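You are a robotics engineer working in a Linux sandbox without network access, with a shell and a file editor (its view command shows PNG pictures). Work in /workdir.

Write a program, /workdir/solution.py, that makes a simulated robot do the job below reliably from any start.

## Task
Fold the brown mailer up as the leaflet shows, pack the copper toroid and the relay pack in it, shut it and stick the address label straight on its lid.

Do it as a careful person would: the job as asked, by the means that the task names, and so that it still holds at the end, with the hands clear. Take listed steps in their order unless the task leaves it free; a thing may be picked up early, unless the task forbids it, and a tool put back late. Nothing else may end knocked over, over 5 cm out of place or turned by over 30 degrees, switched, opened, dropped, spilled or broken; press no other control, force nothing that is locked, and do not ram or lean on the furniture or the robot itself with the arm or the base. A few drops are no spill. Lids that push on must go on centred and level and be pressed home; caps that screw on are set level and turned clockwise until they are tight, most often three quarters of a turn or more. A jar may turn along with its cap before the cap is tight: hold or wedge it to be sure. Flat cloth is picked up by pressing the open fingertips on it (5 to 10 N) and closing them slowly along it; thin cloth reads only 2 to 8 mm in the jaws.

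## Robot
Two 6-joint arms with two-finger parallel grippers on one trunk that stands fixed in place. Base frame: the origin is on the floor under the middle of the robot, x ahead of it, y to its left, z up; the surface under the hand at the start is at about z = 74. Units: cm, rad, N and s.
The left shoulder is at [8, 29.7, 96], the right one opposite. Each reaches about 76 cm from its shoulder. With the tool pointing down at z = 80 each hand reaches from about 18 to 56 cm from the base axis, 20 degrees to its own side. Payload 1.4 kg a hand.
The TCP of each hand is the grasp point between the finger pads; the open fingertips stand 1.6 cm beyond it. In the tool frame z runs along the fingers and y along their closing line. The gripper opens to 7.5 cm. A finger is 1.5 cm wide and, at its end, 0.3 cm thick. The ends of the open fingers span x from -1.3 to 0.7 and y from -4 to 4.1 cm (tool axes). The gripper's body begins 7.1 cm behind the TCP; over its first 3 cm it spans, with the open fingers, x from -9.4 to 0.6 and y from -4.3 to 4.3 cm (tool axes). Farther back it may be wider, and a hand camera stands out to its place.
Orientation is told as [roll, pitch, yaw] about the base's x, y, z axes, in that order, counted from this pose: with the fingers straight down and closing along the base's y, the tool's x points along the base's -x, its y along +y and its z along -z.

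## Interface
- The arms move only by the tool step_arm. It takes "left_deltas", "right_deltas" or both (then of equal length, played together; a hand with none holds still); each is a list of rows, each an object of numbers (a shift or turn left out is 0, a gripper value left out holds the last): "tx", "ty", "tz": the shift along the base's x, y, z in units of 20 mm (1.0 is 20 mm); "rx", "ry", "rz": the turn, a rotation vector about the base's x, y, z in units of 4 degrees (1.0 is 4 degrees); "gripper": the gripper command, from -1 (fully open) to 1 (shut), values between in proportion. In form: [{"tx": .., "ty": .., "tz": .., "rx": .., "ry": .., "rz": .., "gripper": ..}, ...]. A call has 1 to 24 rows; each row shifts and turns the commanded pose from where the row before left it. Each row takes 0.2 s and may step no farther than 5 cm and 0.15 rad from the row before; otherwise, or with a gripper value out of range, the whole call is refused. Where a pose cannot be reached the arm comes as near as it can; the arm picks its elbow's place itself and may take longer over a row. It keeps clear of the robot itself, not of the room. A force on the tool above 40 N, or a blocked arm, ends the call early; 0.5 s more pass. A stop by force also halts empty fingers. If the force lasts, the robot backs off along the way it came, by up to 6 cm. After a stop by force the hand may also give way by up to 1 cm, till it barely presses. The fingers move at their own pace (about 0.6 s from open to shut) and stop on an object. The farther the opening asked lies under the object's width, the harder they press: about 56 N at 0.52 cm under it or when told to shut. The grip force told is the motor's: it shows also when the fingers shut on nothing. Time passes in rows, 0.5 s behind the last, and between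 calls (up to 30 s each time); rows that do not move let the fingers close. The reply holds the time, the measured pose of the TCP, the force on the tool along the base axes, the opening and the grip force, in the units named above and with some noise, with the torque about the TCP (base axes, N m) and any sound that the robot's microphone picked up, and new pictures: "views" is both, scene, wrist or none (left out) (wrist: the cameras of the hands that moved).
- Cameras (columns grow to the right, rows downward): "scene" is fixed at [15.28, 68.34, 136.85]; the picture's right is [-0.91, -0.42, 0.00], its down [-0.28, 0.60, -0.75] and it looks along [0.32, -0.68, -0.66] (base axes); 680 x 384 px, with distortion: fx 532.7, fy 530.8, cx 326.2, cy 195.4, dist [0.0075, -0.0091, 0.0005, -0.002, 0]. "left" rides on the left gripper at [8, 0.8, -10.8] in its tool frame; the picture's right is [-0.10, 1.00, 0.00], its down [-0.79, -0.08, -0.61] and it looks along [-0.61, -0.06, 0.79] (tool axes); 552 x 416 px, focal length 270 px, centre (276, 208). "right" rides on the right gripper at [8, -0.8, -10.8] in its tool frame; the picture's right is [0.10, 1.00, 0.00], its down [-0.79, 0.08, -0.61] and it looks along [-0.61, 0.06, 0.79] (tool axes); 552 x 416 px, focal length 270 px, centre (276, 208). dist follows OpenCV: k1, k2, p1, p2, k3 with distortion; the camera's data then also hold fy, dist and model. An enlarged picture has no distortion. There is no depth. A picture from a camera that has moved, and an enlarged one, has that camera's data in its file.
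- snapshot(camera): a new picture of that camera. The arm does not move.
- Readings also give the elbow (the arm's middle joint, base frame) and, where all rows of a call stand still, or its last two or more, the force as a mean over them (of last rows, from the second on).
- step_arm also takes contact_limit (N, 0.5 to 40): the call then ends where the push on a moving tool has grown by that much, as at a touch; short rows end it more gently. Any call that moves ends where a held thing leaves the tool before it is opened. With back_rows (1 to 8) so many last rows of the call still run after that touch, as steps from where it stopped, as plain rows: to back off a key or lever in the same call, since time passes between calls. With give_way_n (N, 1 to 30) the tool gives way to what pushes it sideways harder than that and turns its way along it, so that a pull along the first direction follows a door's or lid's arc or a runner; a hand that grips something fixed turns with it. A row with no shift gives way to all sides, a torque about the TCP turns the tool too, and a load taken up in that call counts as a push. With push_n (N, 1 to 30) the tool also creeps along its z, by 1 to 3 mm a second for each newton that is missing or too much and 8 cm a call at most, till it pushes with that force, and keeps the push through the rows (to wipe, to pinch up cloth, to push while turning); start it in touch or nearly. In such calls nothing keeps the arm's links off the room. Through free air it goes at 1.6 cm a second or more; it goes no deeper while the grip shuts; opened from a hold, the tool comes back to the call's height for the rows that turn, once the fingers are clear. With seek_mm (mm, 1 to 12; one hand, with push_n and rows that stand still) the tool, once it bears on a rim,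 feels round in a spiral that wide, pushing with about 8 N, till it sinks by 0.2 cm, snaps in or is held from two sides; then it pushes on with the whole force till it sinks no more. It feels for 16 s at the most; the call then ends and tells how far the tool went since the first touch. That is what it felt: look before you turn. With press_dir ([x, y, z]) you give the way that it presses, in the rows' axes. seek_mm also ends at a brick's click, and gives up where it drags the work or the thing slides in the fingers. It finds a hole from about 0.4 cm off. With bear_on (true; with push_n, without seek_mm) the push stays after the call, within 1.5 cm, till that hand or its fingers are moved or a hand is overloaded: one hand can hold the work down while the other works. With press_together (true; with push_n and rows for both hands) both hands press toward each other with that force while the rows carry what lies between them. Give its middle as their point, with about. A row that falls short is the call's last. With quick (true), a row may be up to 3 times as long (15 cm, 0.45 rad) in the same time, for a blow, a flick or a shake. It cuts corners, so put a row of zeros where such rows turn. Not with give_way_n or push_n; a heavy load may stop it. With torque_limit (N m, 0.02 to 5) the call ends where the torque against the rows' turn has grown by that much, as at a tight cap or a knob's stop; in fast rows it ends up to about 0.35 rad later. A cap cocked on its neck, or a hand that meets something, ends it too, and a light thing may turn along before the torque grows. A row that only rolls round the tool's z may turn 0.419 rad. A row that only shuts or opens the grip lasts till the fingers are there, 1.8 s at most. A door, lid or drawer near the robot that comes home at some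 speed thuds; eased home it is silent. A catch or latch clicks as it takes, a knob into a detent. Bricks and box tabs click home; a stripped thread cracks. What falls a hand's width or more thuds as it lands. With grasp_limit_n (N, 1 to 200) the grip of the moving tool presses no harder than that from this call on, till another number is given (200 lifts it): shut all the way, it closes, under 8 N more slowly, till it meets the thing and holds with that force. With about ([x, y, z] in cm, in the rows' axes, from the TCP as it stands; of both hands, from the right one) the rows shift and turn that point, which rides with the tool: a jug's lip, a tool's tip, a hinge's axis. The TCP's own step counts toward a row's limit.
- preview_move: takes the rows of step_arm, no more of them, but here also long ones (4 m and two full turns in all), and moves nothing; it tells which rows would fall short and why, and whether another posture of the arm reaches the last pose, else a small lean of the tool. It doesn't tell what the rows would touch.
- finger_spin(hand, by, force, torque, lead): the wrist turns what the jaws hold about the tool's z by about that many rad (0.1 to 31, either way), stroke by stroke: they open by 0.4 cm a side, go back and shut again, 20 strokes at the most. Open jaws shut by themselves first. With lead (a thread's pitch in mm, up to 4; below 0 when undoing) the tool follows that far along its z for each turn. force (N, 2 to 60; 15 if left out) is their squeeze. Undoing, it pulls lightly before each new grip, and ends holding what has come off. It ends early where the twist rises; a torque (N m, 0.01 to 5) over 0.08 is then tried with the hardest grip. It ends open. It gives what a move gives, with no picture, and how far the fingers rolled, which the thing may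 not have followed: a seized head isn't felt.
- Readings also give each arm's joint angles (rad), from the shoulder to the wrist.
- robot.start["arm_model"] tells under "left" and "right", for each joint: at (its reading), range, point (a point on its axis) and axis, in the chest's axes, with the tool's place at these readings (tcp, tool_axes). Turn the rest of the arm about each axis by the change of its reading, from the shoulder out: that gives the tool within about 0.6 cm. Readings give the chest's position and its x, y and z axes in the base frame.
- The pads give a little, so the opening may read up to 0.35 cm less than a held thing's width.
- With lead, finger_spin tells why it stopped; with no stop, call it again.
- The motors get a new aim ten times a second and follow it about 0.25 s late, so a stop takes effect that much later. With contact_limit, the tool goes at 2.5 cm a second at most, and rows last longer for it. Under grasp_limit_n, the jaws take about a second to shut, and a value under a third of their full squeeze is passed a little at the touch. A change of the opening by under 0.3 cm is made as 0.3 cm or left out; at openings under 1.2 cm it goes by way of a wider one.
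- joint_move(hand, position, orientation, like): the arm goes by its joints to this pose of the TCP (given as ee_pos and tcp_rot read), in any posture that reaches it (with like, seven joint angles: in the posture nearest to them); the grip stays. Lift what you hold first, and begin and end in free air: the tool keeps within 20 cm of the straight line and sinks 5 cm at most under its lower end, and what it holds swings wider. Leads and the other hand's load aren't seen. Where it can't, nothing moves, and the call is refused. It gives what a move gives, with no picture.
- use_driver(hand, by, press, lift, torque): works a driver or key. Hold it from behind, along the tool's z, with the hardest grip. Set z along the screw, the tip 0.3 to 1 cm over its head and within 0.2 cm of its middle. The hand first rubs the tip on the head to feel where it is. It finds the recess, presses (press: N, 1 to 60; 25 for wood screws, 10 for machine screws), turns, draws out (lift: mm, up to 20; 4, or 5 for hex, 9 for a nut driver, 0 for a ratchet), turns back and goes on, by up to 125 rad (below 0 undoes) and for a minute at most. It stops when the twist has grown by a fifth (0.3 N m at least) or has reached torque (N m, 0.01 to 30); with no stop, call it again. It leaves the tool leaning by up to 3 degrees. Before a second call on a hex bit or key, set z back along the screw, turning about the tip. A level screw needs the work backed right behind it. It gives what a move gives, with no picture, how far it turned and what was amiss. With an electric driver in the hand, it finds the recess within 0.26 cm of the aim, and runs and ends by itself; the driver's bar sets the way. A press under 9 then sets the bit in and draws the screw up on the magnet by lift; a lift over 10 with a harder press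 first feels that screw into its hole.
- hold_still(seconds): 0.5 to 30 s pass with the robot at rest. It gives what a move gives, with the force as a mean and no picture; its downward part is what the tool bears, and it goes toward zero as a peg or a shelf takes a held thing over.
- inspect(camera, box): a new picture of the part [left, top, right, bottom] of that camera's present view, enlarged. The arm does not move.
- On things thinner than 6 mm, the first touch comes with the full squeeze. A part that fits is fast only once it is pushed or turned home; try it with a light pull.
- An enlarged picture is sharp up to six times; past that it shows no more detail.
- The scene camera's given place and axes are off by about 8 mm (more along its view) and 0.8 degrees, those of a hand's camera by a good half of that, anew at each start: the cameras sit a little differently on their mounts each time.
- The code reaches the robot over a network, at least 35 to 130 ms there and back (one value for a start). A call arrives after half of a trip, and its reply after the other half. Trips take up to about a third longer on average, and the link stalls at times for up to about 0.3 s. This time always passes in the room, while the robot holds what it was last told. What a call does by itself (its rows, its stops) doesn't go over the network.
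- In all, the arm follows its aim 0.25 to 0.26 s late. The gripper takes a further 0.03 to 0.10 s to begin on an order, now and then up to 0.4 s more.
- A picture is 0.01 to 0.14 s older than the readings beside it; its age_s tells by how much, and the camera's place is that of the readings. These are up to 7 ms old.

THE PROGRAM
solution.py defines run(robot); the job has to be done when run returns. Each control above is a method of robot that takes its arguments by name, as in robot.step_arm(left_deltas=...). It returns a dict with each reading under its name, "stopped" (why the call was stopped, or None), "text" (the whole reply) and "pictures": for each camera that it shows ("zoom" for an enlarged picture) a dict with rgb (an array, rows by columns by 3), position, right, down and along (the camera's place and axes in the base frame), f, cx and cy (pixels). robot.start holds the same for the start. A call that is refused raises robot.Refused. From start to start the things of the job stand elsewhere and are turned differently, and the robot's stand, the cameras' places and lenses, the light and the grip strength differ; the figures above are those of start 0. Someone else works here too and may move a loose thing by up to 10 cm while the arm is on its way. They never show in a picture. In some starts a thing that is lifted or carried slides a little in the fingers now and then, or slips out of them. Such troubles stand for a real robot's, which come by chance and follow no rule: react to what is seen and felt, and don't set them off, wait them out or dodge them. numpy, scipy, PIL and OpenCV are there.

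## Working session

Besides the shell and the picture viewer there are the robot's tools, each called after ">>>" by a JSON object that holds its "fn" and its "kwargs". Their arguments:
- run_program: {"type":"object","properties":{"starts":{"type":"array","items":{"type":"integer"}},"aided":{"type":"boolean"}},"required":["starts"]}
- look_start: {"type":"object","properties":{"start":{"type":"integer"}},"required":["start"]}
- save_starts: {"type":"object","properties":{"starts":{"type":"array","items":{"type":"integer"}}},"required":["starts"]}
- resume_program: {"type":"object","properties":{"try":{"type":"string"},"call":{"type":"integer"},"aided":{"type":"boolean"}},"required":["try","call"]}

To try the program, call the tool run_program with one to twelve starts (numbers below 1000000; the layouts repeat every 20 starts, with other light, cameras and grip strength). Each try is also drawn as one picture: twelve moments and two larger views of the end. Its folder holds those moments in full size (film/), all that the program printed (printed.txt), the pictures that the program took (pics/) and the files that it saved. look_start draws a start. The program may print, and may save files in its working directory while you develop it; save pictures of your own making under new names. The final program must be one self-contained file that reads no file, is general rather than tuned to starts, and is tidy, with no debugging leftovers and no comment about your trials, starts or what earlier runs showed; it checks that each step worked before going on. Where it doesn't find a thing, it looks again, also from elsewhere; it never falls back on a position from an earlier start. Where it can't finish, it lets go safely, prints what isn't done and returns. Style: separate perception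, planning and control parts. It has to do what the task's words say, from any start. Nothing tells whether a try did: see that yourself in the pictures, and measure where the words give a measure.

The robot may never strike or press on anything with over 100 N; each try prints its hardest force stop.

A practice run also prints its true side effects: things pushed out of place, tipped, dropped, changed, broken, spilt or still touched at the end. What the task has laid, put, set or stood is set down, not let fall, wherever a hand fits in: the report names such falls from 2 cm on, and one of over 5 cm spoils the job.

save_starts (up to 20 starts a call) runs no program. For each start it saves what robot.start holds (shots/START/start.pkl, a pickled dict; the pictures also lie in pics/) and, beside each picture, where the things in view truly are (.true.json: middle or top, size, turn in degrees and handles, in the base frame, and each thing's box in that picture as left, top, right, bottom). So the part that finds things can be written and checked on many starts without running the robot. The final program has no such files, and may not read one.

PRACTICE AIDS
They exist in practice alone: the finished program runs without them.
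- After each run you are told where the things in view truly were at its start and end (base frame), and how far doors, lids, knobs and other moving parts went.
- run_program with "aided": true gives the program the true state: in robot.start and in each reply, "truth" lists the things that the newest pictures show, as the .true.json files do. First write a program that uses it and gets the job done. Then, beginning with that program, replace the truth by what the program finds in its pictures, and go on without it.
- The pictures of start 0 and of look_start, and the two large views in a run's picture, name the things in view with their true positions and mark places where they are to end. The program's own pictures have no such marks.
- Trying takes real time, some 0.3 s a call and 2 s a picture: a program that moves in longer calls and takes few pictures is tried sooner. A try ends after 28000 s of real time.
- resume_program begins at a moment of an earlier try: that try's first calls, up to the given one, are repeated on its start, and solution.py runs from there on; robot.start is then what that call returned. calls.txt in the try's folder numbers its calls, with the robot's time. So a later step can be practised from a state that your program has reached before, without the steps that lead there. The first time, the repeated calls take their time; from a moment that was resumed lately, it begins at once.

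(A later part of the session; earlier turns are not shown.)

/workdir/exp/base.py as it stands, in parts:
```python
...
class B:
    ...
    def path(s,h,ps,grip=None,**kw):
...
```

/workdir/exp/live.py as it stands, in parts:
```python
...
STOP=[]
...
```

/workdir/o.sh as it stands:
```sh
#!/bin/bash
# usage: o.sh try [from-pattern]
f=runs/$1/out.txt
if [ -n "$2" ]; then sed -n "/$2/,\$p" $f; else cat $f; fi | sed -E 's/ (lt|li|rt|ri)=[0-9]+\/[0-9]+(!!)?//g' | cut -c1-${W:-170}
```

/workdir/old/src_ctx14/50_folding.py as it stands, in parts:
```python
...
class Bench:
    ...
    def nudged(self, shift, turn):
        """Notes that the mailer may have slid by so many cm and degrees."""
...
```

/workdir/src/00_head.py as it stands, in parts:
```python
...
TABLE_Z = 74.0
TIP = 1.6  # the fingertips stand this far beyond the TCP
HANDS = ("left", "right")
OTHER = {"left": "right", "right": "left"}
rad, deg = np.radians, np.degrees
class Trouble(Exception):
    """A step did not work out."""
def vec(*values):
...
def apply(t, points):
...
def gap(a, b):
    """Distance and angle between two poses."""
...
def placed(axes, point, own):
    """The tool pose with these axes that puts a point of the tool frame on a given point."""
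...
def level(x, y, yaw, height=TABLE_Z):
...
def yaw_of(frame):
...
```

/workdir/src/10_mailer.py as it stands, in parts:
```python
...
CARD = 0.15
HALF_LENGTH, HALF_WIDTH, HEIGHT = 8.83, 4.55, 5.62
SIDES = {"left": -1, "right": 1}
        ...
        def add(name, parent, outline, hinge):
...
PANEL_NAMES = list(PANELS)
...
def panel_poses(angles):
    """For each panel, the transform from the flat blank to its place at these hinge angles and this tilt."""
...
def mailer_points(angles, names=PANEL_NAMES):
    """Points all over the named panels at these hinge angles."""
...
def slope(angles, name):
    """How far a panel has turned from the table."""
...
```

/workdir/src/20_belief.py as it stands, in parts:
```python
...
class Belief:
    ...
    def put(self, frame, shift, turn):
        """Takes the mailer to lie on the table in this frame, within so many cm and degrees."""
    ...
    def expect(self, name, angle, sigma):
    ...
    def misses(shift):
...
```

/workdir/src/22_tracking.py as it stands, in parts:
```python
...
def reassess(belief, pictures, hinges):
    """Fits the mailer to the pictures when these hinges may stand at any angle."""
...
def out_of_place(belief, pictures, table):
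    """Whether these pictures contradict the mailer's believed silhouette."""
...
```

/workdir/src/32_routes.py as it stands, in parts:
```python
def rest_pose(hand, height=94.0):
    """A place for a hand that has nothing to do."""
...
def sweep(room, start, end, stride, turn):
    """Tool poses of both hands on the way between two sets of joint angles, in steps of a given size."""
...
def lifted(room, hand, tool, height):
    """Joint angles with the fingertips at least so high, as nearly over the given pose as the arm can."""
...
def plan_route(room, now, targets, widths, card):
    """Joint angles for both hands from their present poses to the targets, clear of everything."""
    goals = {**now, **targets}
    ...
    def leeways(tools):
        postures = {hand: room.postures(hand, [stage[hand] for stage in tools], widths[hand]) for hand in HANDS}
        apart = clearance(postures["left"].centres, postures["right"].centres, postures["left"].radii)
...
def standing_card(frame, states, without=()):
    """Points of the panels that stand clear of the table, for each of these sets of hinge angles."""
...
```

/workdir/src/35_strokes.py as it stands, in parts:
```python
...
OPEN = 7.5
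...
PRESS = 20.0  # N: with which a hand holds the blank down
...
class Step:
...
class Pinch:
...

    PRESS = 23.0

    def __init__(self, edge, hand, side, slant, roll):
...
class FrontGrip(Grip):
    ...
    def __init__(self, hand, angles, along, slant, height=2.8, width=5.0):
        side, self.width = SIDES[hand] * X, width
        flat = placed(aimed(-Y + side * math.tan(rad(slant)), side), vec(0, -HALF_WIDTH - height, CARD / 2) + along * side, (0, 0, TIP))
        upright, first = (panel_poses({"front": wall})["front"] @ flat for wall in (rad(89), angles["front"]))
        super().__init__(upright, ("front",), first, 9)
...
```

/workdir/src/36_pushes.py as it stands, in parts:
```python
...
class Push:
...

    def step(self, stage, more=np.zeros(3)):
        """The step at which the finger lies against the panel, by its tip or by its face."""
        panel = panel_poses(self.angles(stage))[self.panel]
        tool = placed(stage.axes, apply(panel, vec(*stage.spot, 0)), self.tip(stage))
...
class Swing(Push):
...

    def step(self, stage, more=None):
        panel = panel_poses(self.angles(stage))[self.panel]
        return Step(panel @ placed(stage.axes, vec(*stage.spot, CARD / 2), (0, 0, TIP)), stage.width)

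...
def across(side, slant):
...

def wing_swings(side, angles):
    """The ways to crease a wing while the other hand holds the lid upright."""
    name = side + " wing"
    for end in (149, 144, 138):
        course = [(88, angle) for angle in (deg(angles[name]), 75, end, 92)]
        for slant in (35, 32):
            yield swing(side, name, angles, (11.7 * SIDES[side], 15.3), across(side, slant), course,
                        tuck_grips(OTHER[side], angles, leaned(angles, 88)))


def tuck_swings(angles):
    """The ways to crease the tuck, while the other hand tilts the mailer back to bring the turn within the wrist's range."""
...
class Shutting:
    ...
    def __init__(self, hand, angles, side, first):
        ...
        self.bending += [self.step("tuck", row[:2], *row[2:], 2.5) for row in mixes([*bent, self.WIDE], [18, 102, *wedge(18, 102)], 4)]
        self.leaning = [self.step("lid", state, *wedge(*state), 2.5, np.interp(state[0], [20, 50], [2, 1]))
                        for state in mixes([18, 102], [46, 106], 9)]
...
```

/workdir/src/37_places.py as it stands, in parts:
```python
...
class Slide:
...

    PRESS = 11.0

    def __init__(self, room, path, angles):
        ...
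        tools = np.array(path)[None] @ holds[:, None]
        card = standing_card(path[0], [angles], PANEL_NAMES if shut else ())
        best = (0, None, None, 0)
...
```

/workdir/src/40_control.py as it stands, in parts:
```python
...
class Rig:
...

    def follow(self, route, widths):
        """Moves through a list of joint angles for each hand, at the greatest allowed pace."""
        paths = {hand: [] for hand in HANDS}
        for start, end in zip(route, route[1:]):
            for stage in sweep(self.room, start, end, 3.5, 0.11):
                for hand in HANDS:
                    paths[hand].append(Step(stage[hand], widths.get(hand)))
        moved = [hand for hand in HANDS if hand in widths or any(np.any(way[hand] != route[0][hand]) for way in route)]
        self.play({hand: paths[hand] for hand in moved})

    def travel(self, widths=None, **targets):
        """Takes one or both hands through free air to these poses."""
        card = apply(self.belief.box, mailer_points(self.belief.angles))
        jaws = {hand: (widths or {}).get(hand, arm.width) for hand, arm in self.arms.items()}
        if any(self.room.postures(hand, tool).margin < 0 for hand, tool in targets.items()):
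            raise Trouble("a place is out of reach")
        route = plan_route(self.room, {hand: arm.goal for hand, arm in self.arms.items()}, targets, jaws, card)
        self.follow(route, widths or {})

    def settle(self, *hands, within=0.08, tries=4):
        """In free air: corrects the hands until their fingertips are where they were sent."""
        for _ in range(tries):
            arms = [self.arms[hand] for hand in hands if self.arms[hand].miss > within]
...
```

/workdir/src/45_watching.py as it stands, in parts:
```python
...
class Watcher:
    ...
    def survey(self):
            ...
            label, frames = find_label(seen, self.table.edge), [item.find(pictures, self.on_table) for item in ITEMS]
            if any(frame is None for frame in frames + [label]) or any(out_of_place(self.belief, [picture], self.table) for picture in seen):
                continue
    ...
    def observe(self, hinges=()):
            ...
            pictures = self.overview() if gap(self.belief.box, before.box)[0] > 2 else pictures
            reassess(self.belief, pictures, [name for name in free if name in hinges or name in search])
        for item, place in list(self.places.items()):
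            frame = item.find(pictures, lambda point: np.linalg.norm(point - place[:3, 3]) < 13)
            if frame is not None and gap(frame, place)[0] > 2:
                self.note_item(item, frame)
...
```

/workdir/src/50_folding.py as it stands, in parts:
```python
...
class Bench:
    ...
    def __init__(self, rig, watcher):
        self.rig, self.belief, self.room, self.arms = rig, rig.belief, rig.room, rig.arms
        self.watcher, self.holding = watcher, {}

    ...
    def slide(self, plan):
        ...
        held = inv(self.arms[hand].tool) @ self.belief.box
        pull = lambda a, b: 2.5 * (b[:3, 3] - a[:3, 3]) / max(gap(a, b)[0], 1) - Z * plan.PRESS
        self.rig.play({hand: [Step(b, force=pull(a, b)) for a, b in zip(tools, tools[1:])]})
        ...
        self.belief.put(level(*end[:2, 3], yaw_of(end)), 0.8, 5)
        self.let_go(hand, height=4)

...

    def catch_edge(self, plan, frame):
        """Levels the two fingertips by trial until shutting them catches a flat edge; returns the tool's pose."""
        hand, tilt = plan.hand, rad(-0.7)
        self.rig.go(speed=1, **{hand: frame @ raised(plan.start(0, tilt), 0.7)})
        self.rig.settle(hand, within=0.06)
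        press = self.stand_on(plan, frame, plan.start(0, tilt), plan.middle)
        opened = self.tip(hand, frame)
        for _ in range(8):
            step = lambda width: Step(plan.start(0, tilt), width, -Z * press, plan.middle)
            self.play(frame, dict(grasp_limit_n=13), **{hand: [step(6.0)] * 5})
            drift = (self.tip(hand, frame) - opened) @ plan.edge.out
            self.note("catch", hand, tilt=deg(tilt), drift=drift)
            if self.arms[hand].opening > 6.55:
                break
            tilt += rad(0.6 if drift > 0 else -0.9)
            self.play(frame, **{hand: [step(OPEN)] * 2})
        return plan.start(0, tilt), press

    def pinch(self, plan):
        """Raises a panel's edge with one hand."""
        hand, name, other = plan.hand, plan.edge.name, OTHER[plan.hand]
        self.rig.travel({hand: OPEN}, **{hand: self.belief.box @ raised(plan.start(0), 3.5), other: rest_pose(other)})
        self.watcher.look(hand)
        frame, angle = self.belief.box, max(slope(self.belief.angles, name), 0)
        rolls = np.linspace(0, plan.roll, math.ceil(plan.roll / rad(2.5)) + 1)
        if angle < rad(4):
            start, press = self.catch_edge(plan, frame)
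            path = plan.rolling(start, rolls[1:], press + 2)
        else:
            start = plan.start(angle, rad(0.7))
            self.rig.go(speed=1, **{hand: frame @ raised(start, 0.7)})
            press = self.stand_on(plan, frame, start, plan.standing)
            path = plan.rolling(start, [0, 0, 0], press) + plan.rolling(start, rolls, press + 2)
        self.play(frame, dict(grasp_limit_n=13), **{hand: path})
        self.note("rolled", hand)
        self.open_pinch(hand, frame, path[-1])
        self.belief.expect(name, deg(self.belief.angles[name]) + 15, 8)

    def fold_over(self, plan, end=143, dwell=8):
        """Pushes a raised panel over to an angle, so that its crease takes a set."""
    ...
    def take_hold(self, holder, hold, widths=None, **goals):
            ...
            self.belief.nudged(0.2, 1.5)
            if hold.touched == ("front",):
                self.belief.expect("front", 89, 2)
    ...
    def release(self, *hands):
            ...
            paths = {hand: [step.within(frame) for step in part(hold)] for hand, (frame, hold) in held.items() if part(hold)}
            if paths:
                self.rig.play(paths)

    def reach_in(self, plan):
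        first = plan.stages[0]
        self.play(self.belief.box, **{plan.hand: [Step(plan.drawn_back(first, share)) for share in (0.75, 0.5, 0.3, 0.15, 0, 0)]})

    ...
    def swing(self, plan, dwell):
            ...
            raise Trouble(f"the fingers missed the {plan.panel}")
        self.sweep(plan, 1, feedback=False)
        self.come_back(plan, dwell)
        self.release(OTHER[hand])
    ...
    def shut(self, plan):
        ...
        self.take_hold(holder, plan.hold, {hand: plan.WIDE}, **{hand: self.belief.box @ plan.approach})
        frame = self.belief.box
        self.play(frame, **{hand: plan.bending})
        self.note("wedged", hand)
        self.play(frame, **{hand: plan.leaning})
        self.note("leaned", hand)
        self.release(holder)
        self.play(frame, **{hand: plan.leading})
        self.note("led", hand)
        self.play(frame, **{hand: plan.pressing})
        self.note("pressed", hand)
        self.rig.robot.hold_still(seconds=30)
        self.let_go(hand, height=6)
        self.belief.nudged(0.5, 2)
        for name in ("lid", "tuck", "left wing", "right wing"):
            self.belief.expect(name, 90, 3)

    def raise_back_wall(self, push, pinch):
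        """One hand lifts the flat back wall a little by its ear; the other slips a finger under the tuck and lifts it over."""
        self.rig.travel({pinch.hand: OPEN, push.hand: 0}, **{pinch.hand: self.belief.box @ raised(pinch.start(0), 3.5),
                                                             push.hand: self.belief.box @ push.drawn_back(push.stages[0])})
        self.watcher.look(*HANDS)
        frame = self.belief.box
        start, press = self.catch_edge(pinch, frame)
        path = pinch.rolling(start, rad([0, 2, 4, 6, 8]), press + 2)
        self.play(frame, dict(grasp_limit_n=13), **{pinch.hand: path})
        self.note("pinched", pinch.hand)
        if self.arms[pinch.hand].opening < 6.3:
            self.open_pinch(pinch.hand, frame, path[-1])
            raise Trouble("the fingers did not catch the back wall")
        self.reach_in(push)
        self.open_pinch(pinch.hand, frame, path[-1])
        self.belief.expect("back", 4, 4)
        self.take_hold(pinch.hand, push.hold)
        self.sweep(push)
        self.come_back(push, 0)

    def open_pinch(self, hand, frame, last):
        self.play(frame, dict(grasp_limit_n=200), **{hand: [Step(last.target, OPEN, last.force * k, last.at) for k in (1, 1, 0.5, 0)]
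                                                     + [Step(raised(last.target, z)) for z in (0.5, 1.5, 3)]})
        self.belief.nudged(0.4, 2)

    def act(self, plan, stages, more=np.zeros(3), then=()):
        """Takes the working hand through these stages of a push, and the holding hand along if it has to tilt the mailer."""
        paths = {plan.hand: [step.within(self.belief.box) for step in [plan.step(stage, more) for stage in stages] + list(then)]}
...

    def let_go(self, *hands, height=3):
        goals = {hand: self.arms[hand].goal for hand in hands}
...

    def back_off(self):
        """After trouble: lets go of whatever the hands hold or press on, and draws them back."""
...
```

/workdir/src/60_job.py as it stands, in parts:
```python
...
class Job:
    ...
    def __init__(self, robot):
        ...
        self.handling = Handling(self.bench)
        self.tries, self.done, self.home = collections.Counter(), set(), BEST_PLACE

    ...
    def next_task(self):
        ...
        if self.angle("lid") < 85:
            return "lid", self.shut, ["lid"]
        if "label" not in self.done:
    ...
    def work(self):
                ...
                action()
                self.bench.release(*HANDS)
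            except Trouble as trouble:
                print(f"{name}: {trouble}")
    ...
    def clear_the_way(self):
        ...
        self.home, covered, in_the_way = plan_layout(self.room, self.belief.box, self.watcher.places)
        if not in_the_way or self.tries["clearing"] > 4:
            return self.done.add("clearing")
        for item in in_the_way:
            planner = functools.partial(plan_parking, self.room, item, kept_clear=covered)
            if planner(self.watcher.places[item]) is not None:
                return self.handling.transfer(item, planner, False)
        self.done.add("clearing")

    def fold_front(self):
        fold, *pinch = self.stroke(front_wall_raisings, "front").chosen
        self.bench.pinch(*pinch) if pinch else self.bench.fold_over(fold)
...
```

View /workdir/v/a.jpg

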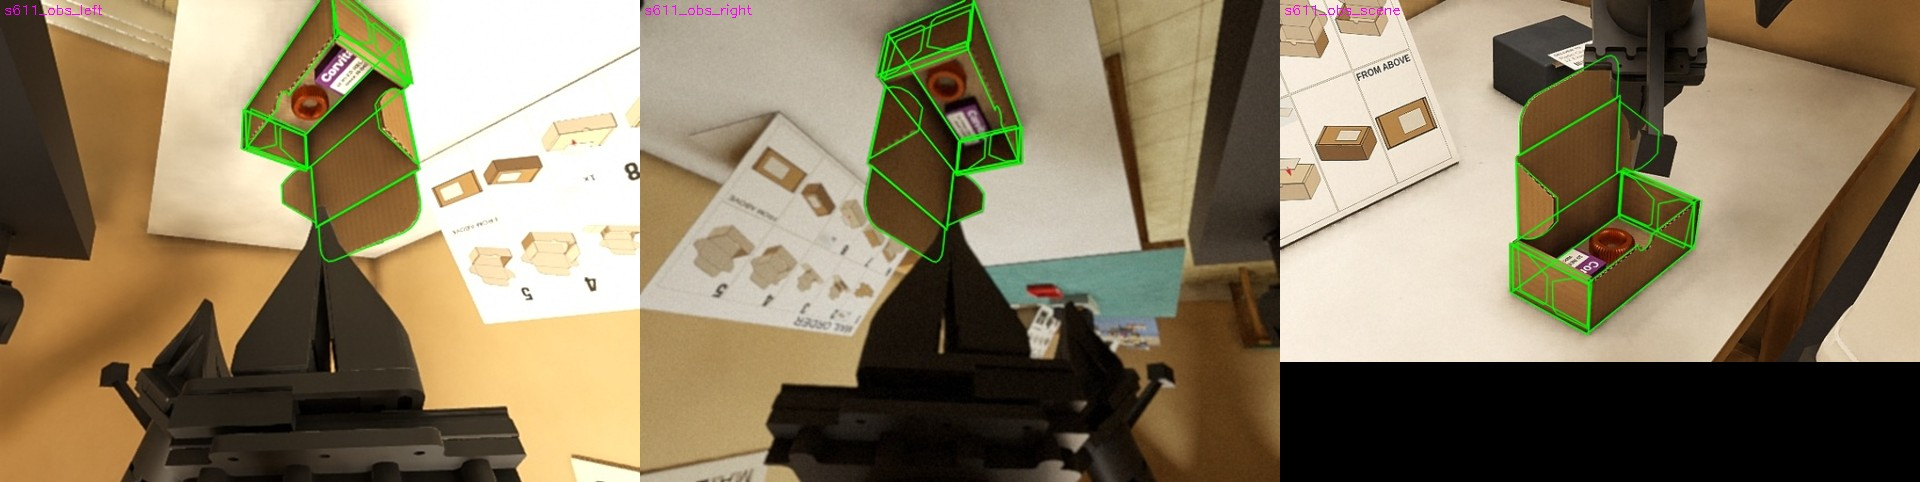

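```bash
cd /workdir; python3 - <<'EOF'
from sub import *
f='src/36_pushes.py'
sub(f,'''    def step(self, stage, more=None):
        panel = panel_poses(self.angles(stage))[self.panel]
        return Step(panel @ placed(stage.axes, vec(*stage.spot, CARD / 2), (0, 0, TIP)), stage.width)''','''    def step(self, stage, more=np.zeros(3)):
        panel = panel_poses(self.angles(stage))[self.panel]
        return Step(panel @ placed(stage.axes, vec(*stage.spot, CARD / 2), (0, 0, TIP)), stage.width, more)''')
between(f,'def wing_swings','def tuck_swings','''def wing_swings(side, angles):
    """The ways to crease a wing while the other hand holds the lid upright, with the tuck bent out of the way."""
    name, held = side + " wing", {**angles, "tuck": angles["tuck"] - rad(11)}
    for end in (152, 148, 143):
        course = [(88, angle) for angle in (deg(angles[name]), 75, end, 92)]
        for slant in (35, 32):
            yield swing(side, name, held, (11.7 * SIDES[side], 15.3), across(side, slant), course,
                        tuck_grips(OTHER[side], angles, leaned(held, 88)))


''')
sub(f,'np.interp(state[0], [20, 50], [2, 1])','np.interp(state[0], [20, 50], [2.5, 1.3])')
f='src/50_folding.py'
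sub(f,'''        self.sweep(plan, 1, feedback=False)
        self.come_back(plan, dwell)''','''        self.sweep(plan, 1, feedback=plan.panel.endswith("wing"))
        self.come_back(plan, dwell)''')
between(f,'''        frame = self.belief.box
        self.play(frame, **{hand: plan.bending})''','    def raise_back_wall','''        frame = self.belief.box
        try:
            self.play(frame, **{hand: plan.bending})
            self.note("wedged", hand)
            self.keep_to(hand, frame, plan.leaning)
            self.note("leaned", hand)
            self.release(holder)
            self.keep_to(hand, frame, plan.leading)
            self.note("led", hand)
            self.play(frame, **{hand: plan.pressing})
            self.note("pressed", hand)
            if self.tip(hand, frame, plan.pressing[-1].at)[2] > HEIGHT + 1.1:
                raise Trouble("the lid did not go down")
            self.rig.robot.hold_still(seconds=30)
            for name in ("lid", "tuck", "left wing", "right wing"):
                self.belief.expect(name, 90, 3)
        finally:
            self.belief.nudged(0.5, 2)
            self.let_go(hand, 3, OPEN)
            self.rig.rise(hand, TABLE_Z + 19)

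    def keep_to(self, hand, frame, path):
        """Plays a path bit by bit, pushing the harder the farther the fingers trail it."""
        more = np.zeros(3)
        for first in range(0, len(path), 2):
            part = path[first:first + 2]
            for _ in range(4):
                self.play(frame, **{hand: [Step(step.target, step.width, step.force + more, step.at) for step in part]})
                part = part[-1:]
                lag = apply(part[0].target, part[0].at) - self.tip(hand, frame, part[0].at)
                more = more + Push.GAIN * lag
                if np.linalg.norm(lag) < 0.4:
                    break
            self.note("kept", hand, lag=lag, more=more)
            if np.linalg.norm(lag) > 0.9:
                raise Trouble("something is in the hand's way")

''')
between(f,'    def let_go(self','    def back_off','''    def let_go(self, hand, height, width=None):
        goal = self.arms[hand].goal
        self.rig.play({hand: [Step(goal, force=-Z * press) for press in (4, 0)] + [Step(raised(goal, z), width) for z in (0.5, 1.5, height)]})

''')
sub(f,'self.let_go(hand, height=4)','self.let_go(hand, 4)')
f='src/40_control.py'
between(f,'    def follow(self','    def settle','''    def follow(self, route, widths):
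        """Moves through a list of joint angles for each hand, at the greatest allowed pace; the fingers move on the way."""
        stages = [stage for start, end in zip(route, route[1:]) for stage in sweep(self.room, start, end, 3.5, 0.11)]
        moved = [hand for hand in HANDS if hand in widths or any(np.any(way[hand] != route[0][hand]) for way in route)]
        if moved:
            self.play({hand: [Step(stage[hand], widths.get(hand) if index >= len(stages) // 3 else None)
                              for index, stage in enumerate(stages)] for hand in moved})

    def rise(self, hand, height):
        now = {other: self.room.postures(other, arm.goal).q for other, arm in self.arms.items()}
        self.follow([now, {**now, hand: lifted(self.room, hand, self.arms[hand].goal, height)}], {})

    def travel(self, widths=None, **targets):
        """Takes one or both hands through free air to these poses."""
        card = apply(self.belief.box, mailer_points(self.belief.angles))
        jaws = {hand: (arm.width, (widths or {}).get(hand, arm.width)) for hand, arm in self.arms.items()}
        if any(self.room.postures(hand, tool).margin < 0 for hand, tool in targets.items()):
            raise Trouble("a place is out of reach")
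        route = plan_route(self.room, {hand: arm.goal for hand, arm in self.arms.items()}, targets, jaws, card)
        self.follow(route, widths or {})

''')
f='src/32_routes.py'
sub(f,'''        postures = {hand: room.postures(hand, [stage[hand] for stage in tools], widths[hand]) for hand in HANDS}''','''        shares = np.linspace(0, 1, len(tools))
        postures = {hand: room.postures(hand, [stage[hand] for stage in tools], np.interp(shares, [0.3, 0.6], widths[hand])) for hand in HANDS}''')
sub(f,'''from their present poses to the targets, clear of everything."""''','''from their present poses to the targets, clear of everything; `widths` are
    their openings at the start and at the end."""''')
f='src/37_places.py'
sub(f,'card = standing_card(path[0], [angles], PANEL_NAMES if shut else ())','card = None if shut else standing_card(path[0], [angles])')
f='src/60_job.py'
sub(f,'return "lid", self.shut, ["lid"]','return "lid", self.shut, ["lid", "tuck"]')
EOF
for s in 34 37 25; do echo == $s; grep -E "TASK (front|back)|catch|rolled|pinched|obs|^front|^back|stop" runs/119_start$s/printed.txt | sed -n '1,/ear/p' | grep -v "no clear" | awk '/TASK back/{b++} b<4' | cut -c1-150 | head -42; done
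```

```text
== 34
  obs[50] box [ 38.    2.3 -84.8] err [-0.2 -0.1  0.2] 
  obs[69] box [ 38.    2.3 -84.8] err [-0.2 -0.1  0.2] 
  obs[87] box [ 38.    2.3 -84.8] err [-0.2 -0.1  0.2] 
  obs[105] box [ 38.    2.3 -84.9] err [-0.2 -0.1  0.1] 
  obs[123] box [ 38.    2.2 -84.9] err [-0.2 -0.2  0.1] 
  obs[127] box [ 38.    2.2 -84.9] err [-0.2 -0.2  0.1] 
TASK front call 127 t 176 real 158 cpu 33
  obs[136] box [ 37.7   0.3 -86.5] err [-0.2 -0.2 -0.5] 
     catch[145] l tip [-3.2 -7.1 -0. ] w 6.84 f [-0.5, 1.6, 23.0] tilt -0.7 drift 0.3 
     rolled[146] l tip [-2.9 -5.   0.4] w 1.39 f [3.1, -0.5, 18.5]  
  obs[151] box [ 37.1   0.3 -86.2] err [-0.3 -0.1 -0.2] front=11/11
TASK front call 151 t 215 real 194 cpu 38
     rolled[156] l tip [-3.1 -6.2  1.4] w 5.19 f [-1.0, 0.2, 20.9]  
  obs[161] box [ 37.9   0.3 -86.4] err [-0.4 -0.1 -0.4] front=19/18 lfe=0/3
TASK front call 161 t 232 real 211 cpu 40
  obs[174] box [ 38.    0.3 -87. ] err [-0.3 -0.1  0. ] front=80/80 lfe=0/1 rfe=0/2
TASK back call 174 t 263 real 238 cpu 43
     catch[184] r tip [ 9.7  6.2 -0.1] w 7.32 f [4.4, 3.2, 23.0] tilt -0.7 drift -0.2 
     pinched[185] r tip [9.7 6.1 0.4] w 7.26 f [1.8, 0.8, 22.4]  
  obs[203] box [ 38.1  -0.  -90.1] err [-0.4 -0.1 -0.1] lfe=0/2 ri=0/-4
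TASK back call 203 t 308 real 288 cpu 48
  obs[223] box [ 38.1   0.  -89.9] err [-0.3 -0.1  0.1] front=80/81 lid=1/4
TASK back call 223 t 345 real 327 cpu 54
  obs[235] box [ 37.5   0.1 -96.2] err [-0.3 -0.1 -0.2] front=81/83 ri=0/-5!!
  obs[256] box [ 37.2   0.1 -96.8] err [-0.4  0.   0.2] front=80/82 ri=0/-4 rbe=-3/-3
  obs[280] box [ 37.3   0.  -96.9] err [-0.5 -0.1  0.1] front=81/82 ri=0/-4 rbe=93/93
== 37
  obs[42] box [ 31.8   3.1 -98.7] err [-0.3  0.   0.3] 
  obs[61] box [ 31.8   3.1 -98.7] err [-0.3  0.   0.3] 
  obs[77] box [ 31.8   3.1 -98.7] err [-0.3  0.   0.3] 
  obs[104] box [ 31.8   3.1 -98.7] err [-0.3  0.   0.3] 
  obs[124] box [ 31.8   3.1 -98.7] err [-0.3  0.   0.3] 
  obs[128] box [ 31.8   3.1 -98.7] err [-0.3  0.   0.3] 
TASK front call 128 t 185 real 166 cpu 37
  obs[139] box [ 36.3   5.3 -95. ] err [-0.3  0.   0. ] 
     catch[148] l tip [-3.4 -6.9 -0.1] w 6.97 f [0.8, -0.5, 23.5] tilt -0.7 drift 0.1 
     rolled[149] l tip [-3.2 -5.1  0.8] w 3.86 f [-2.9, 1.0, 19.6]  
  obs[154] box [ 35.8   5.4 -94.8] err [-0.3  0.1  0.2] 
TASK front call 154 t 226 real 205 cpu 44
  obs[163] box [ 37.    5.6 -93.4] err [-0.3  0.1 -0.4] 
     catch[172] l tip [-3.4 -7.2 -0.1] w 6.57 f [1.7, -0.9, 24.0] tilt -0.7 drift 0.2 
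   [173] stopped in row 13 (left hand): the force on the tool passed its limit at 40 N (the readings are from after the
front: a hand was stopped
  obs[179] box [ 37.    5.7 -93.3] err [-0.3  0.1 -0.3] front=9/8
TASK front call 179 t 265 real 240 cpu 50
     rolled[184] l tip [-2.9 -5.   0.1] w 0.50 f [-4.0, 2.4, 16.4]  
  obs[189] box [ 36.4   5.8 -93.4] err [-0.3  0.1 -0.4] front=7/6
TASK front call 189 t 284 real 260 cpu 52
     rolled[194] l tip [-2.9 -6.4  1.4] w 5.23 f [-4.5, 1.1, 19.4]  
  obs[199] box [ 36.9   5.8 -93.4] err [-0.3  0.1 -0.4] front=13/13
TASK front call 199 t 302 real 281 cpu 55
     rolled[204] l tip [-3.2 -6.4  1.4] w 5.12 f [-5.7, 2.8, 22.0]  
  obs[209] box [ 37.4   5.8 -93.6] err [-0.4  0.2  0.4] front=16/16
TASK front call 209 t 320 real 298 cpu 57
  obs[222] box [ 38.5   6.  -99.8] err [-0.3  0.2  0.2] front=70/70
TASK back call 222 t 350 real 328 cpu 60
  obs[236] box [ 38.1   6.  -91.8] err [-0.4  0.2  0.2] front=70/70 rfe=0/3
     catch[246] r tip [ 9.3  6.2 -0.2] w 7.12 f [4.4, 1.9, 23.4] tilt -0.7 drift -0.3 
     pinched[247] r tip [9.4 5.8 0.2] w 5.71 f [1.2, 2.5, 24.3]  
back: the fingers did not catch the back wall
  obs[254] box [ 38.1   6.  -91.7] err [-0.5  0.2  0.3] front=70/69 ri=0/-3 rfe=0/3
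TASK back call 254 t 396 real 376 cpu 68
     catch[264] r tip [ 9.4  6.3 -0.1] w 7.01 f [1.7, 1.2, 22.0] tilt -0.7 drift -0.2 
     pinched[265] r tip [9.6 4.6 0. ] w 2.31 f [-3.8, -0.6, 20.9]  
back: the fingers did not catch the back wall
  obs[272] box [ 38.5   5.9 -91.5] err [-0.5  0.1  0.5] front=70/69 ri=0/-4 rfe=0/3
TASK back call 272 t 425 real 402 cpu 72
     catch[282] r tip [ 9.5  6.3 -0.1] w 7.10 f [2.3, 0.9, 22.4] tilt -0.7 drift -0.2 
     pinched[283] r tip [9.5 6.1 0.3] w 7.06 f [5.0, 2.8, 22.8]  
== 25
  obs[51] box [ 43.2   6.2 -85.1] err [ 0.3 -0.4 -0.1] 
  obs[71] box [ 43.2   6.2 -85. ] err [ 0.3 -0.4  0. ] 
  obs[89] box [ 43.2   6.2 -85. ] err [ 0.3 -0.4  0. ] 
  obs[108] box [ 43.2   6.2 -85. ] err [ 0.3 -0.4  0. ] 
  obs[126] box [ 43.2   6.2 -84.9] err [ 0.3 -0.4  0.1] 
  obs[130] box [ 43.2   6.2 -84.9] err [ 0.3 -0.4  0.1] 
TASK front call 130 t 205 real 195 cpu 55
  obs[139] box [ 39.4   1.3 -89.6] err [ 0.2 -0.5 -0.6] 
  obs[148] box [ 38.2  -0.1 -90.4] err [ 0.1 -0.5 -0.4] 
     catch[157] l tip [-3.5 -7.1 -1.4] w 6.50 f [-2.8, 3.9, 21.8] tilt -0.7 drift -0.3 
   [158] stopped in row 2 (left hand): the force on the tool passed its limit at 40 N (the readings are from after the 
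front: a hand was stopped
     trouble:  ['fold_front', 'pinch', 'catch_edge', 'play', 'play', 'send']
  obs[164] box [ 38.   -0.1 -90.3] err [ 0.1 -0.5 -0.3] 
TASK front call 164 t 264 real 254 cpu 70
     catch[173] l tip [-3.4 -7.  -1.4] w 6.61 f [-0.2, -0.1, 22.4] tilt -0.7 drift -0.3 
front: out of the left arm's reach
   [175] stopped in row 1 (left hand): the force on the tool passed its limit at 40 N (the readings are from after the 
  obs[180] box [ 39.   -0.1 -90.5] err [ 0.1 -0.5 -0.5] 
TASK front call 180 t 284 real 274 cpu 72
     catch[187] r tip [ 3.6 -7.2 -0.2] w 6.61 f [-1.1, -3.0, 23.0] tilt -0.7 drift 0.2 
     rolled[188] r tip [ 3.4 -5.3  0.4] w 2.01 f [-3.9, -2.9, 15.5]  
  obs[193] box [ 38.2   0.  -91.1] err [ 0.1 -0.5 -0.1] 
TASK front call 193 t 306 real 294 cpu 75
     catch[202] l tip [-3.4 -7.1 -1.3] w 6.50 f [-1.5, 1.7, 22.1] tilt -0.7 drift -0.3 
   [203] stopped in row 2 (left hand): the force on the tool passed its limit at 40 N (the readings are from after the 
front: a hand was stopped
     trouble:  ['fold_front', 'pinch', 'catch_edge', 'play', 'play', 'send']
  obs[209] box [ 38.2   0.  -91.1] err [ 0.1 -0.5 -0.1] 
TASK front call 209 t 326 real 312 cpu 77
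     catch[218] l tip [-3.3 -7.  -1.3] w 6.65 f [0.4, 0.1, 23.2] tilt -0.7 drift -0.3 
front: out of the left arm's reach
   [220] stopped in row 1 (left hand): the force on the tool passed its limit at 40 N (the readings are from after the 
  obs[225] box [ 39.3  -0.1 -91.6] err [ 0.1 -0.5 -0.6] 
TASK front call 225 t 346 real 330 cpu 79
     catch[234] r tip [ 3.2 -7.  -0.2] w 7.03 f [2.3, 1.2, 23.8] tilt -0.7 drift 0.1 
     rolled[235] r tip [ 2.7 -4.3  0.1] w 0.27 f [-4.5, -4.6, 18.6]  
  obs[240] box [ 38.5   0.  -92.4] err [ 0.1 -0.5 -0.4] front=7/8
TASK front call 240 t 371 real 352 cpu 82
front: out of the left arm's reach
  obs[250] box [ 38.5   0.1 -92.4] err [ 0.1 -0.4 -0.4] front=7/8
TASK front call 250 t 385 real 366 cpu 84
```

```bash
cd /workdir
python3 - <<'EOF'
from sub import *
f='src/50_folding.py'
between(f,'    def catch_edge','    def fold_over','''    def catch_edge(self, plan, frame):
        """Shuts the fingers on a flat edge, each time with their tips levelled a little differently; returns the tool's
        pose and the press."""
        hand = plan.hand
        start = plan.start(0, rad(plan.TILTS[self.misses[hand] % len(plan.TILTS)]))
        self.rig.go(speed=1, **{hand: frame @ raised(start, 0.7)})
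        self.rig.settle(hand, within=0.06)
        press = self.stand_on(plan, frame, start, plan.middle)
        step = Step(start, 6.0, -Z * press, plan.middle)
        self.play(frame, dict(grasp_limit_n=13), **{hand: [step] * 5})
        self.note("catch", hand, misses=self.misses[hand])
        if self.arms[hand].opening < 6.7:
            self.misses[hand] += 1
            self.open_pinch(hand, frame, step)
            raise Trouble("the fingers did not catch the edge")
        return start, press

    def pinch(self, plan):
        """Raises a panel's edge with one hand."""
        hand, name, other = plan.hand, plan.edge.name, OTHER[plan.hand]
        self.rig.travel({hand: OPEN}, **{hand: self.belief.box @ raised(plan.start(0), 3.5), other: rest_pose(other)})
        self.watcher.look(hand)
        frame, angle = self.belief.box, max(slope(self.belief.angles, name), 0)
        rolls = np.linspace(0, plan.roll, math.ceil(plan.roll / plan.PACE) + 1)
        if angle < rad(4):
            start, press = self.catch_edge(plan, frame)
            path, squeeze = plan.rolling(start, rolls[1:], press + 2), 13
        else:
            start = plan.start(angle, rad(0.7))
            self.rig.go(speed=1, **{hand: frame @ raised(start, 0.7)})
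            press = self.stand_on(plan, frame, start, plan.standing)
            path, squeeze = plan.rolling(start, np.r_[0, 0, 0, rolls, plan.roll], press + 2), 8
        self.play(frame, dict(grasp_limit_n=squeeze), **{hand: path})
        self.note("rolled", hand)
        self.open_pinch(hand, frame, path[-1])
        self.belief.expect(name, deg(self.belief.angles[name]) + 12, 8)

''')
sub(f,'self.watcher, self.holding = watcher, {}','self.watcher, self.holding, self.misses = watcher, {}, collections.Counter()')
between(f,'    def open_pinch','    def act(','''    def open_pinch(self, hand, frame, last):
        self.play(frame, dict(grasp_limit_n=200), **{hand: [Step(last.target, width, last.force * k, last.at) for width, k in
                                                            ((last.width, 0.6), (OPEN, 0.5), (OPEN, 0.4), (OPEN, 0))]
                                                     + [Step(raised(last.target, z)) for z in (0.5, 1.5, 3)]})
        self.belief.nudged(0.4, 2)

''')
sub(f,'''            self.open_pinch(pinch.hand, frame, path[-1])
            raise Trouble("the fingers did not catch the back wall")''','''            self.misses[pinch.hand] += 1
            self.open_pinch(pinch.hand, frame, path[-1])
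            raise Trouble("the back wall slipped from the fingers")''')
sub(f,'rad([0, 2, 4, 6, 8])','rad([2.5, 5.5, 8])')
between(f,'        pull = lambda a, b','        self.let_go(hand, 4)','''        pull = lambda a, b: plan.PRESS * (0.25 * (b[:3, 3] - a[:3, 3]) / max(gap(a, b)[0], 1) - Z)
        self.rig.play({hand: [Step(b, force=pull(a, b)) for a, b in zip(tools, tools[1:])]})
        last = Step(tools[-1], force=pull(*tools[-2:]))
        for _ in range(3):
            end = self.arms[hand].tool @ held
            end = level(*end[:2, 3], yaw_of(end))
            self.note("slid", hand, at=np.r_[end[:2, 3], deg(yaw_of(end))], to=np.r_[plan.path[-1][:2, 3], deg(yaw_of(plan.path[-1]))])
            if gap(end, plan.path[-1])[0] < 0.4:
                break
            last = Step(last.target, force=last.force + 1.5 * np.clip(plan.path[-1][:3, 3] - end[:3, 3], -1.5, 1.5))
            self.rig.play({hand: [last] * 2})
        self.belief.put(end, 0.8, 5)
''')
sub(f,'''            if paths:
                self.rig.play(paths)
''','''            if paths:
                self.rig.play(paths)
        for _, hold in held.values():
            if isinstance(hold, FrontGrip) and not self.watcher.locked:
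                self.belief.expect("front", deg(hold.wall), 4)
''')
sub(f,'if hold.touched == ("front",):','if isinstance(hold, FrontGrip):')
f='src/35_strokes.py'
sub(f,'side, self.width = SIDES[hand] * X, width','side, self.width, self.wall = SIDES[hand] * X, width, angles["front"]')
sub(f,'for wall in (rad(89), angles["front"]))','for wall in (rad(89), self.wall))')
sub(f,'    PRESS = 23.0\n','    PRESS, PACE = 23.0, rad(7)\n    TILTS = (-0.7, -0.7, -1.6, 0.2)  # degrees by which the standing finger is the lower one, from try to try\n')
sub('src/37_places.py','PRESS = 11.0','PRESS = 16.0')
f='src/45_watching.py'
sub(f,'any(out_of_place(self.belief, [picture], self.table) for picture in seen)','out_of_place(self.belief, seen, self.table)')
sub(f,'''            reassess(self.belief, pictures, [name for name in free if name in hinges or name in search])
''','''            reassess(self.belief, pictures, [name for name in free if name in hinges or name in search])
        if out_of_place(self.belief, pictures[:2], self.table):
            raise Trouble("the mailer was not found again")
''')
f='src/60_job.py'
between(f,'        if not in_the_way or','    def fold_front','''        for item in in_the_way:
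            planner = functools.partial(plan_parking, self.room, item, kept_clear=covered)
            if item not in self.parked and planner(self.watcher.places[item]) is not None:
                self.handling.transfer(item, planner, False)
                return self.parked.add(item)
        self.done.add("clearing")

''')
sub(f,'self.tries, self.done, self.home = collections.Counter(), set(), BEST_PLACE','self.tries, self.done, self.parked, self.home = collections.Counter(), set(), set(), BEST_PLACE')
sub(f,'''            self.bench.release(*HANDS)
        self.watcher.observe()''','''            self.bench.release(*HANDS)
        self.watcher.observe(["front"] * (self.angle("front") > 5))''')
EOF
cat > exp/p2.py <<'EOF'
START=int(os.getcwd().split('start')[-1])
if START%2: Pinch.PACE=rad(4.5)
STOP+=['right back ear']
EOF
python3 build.py exp/live.py exp/p2.py
```

```text
(no output)
```

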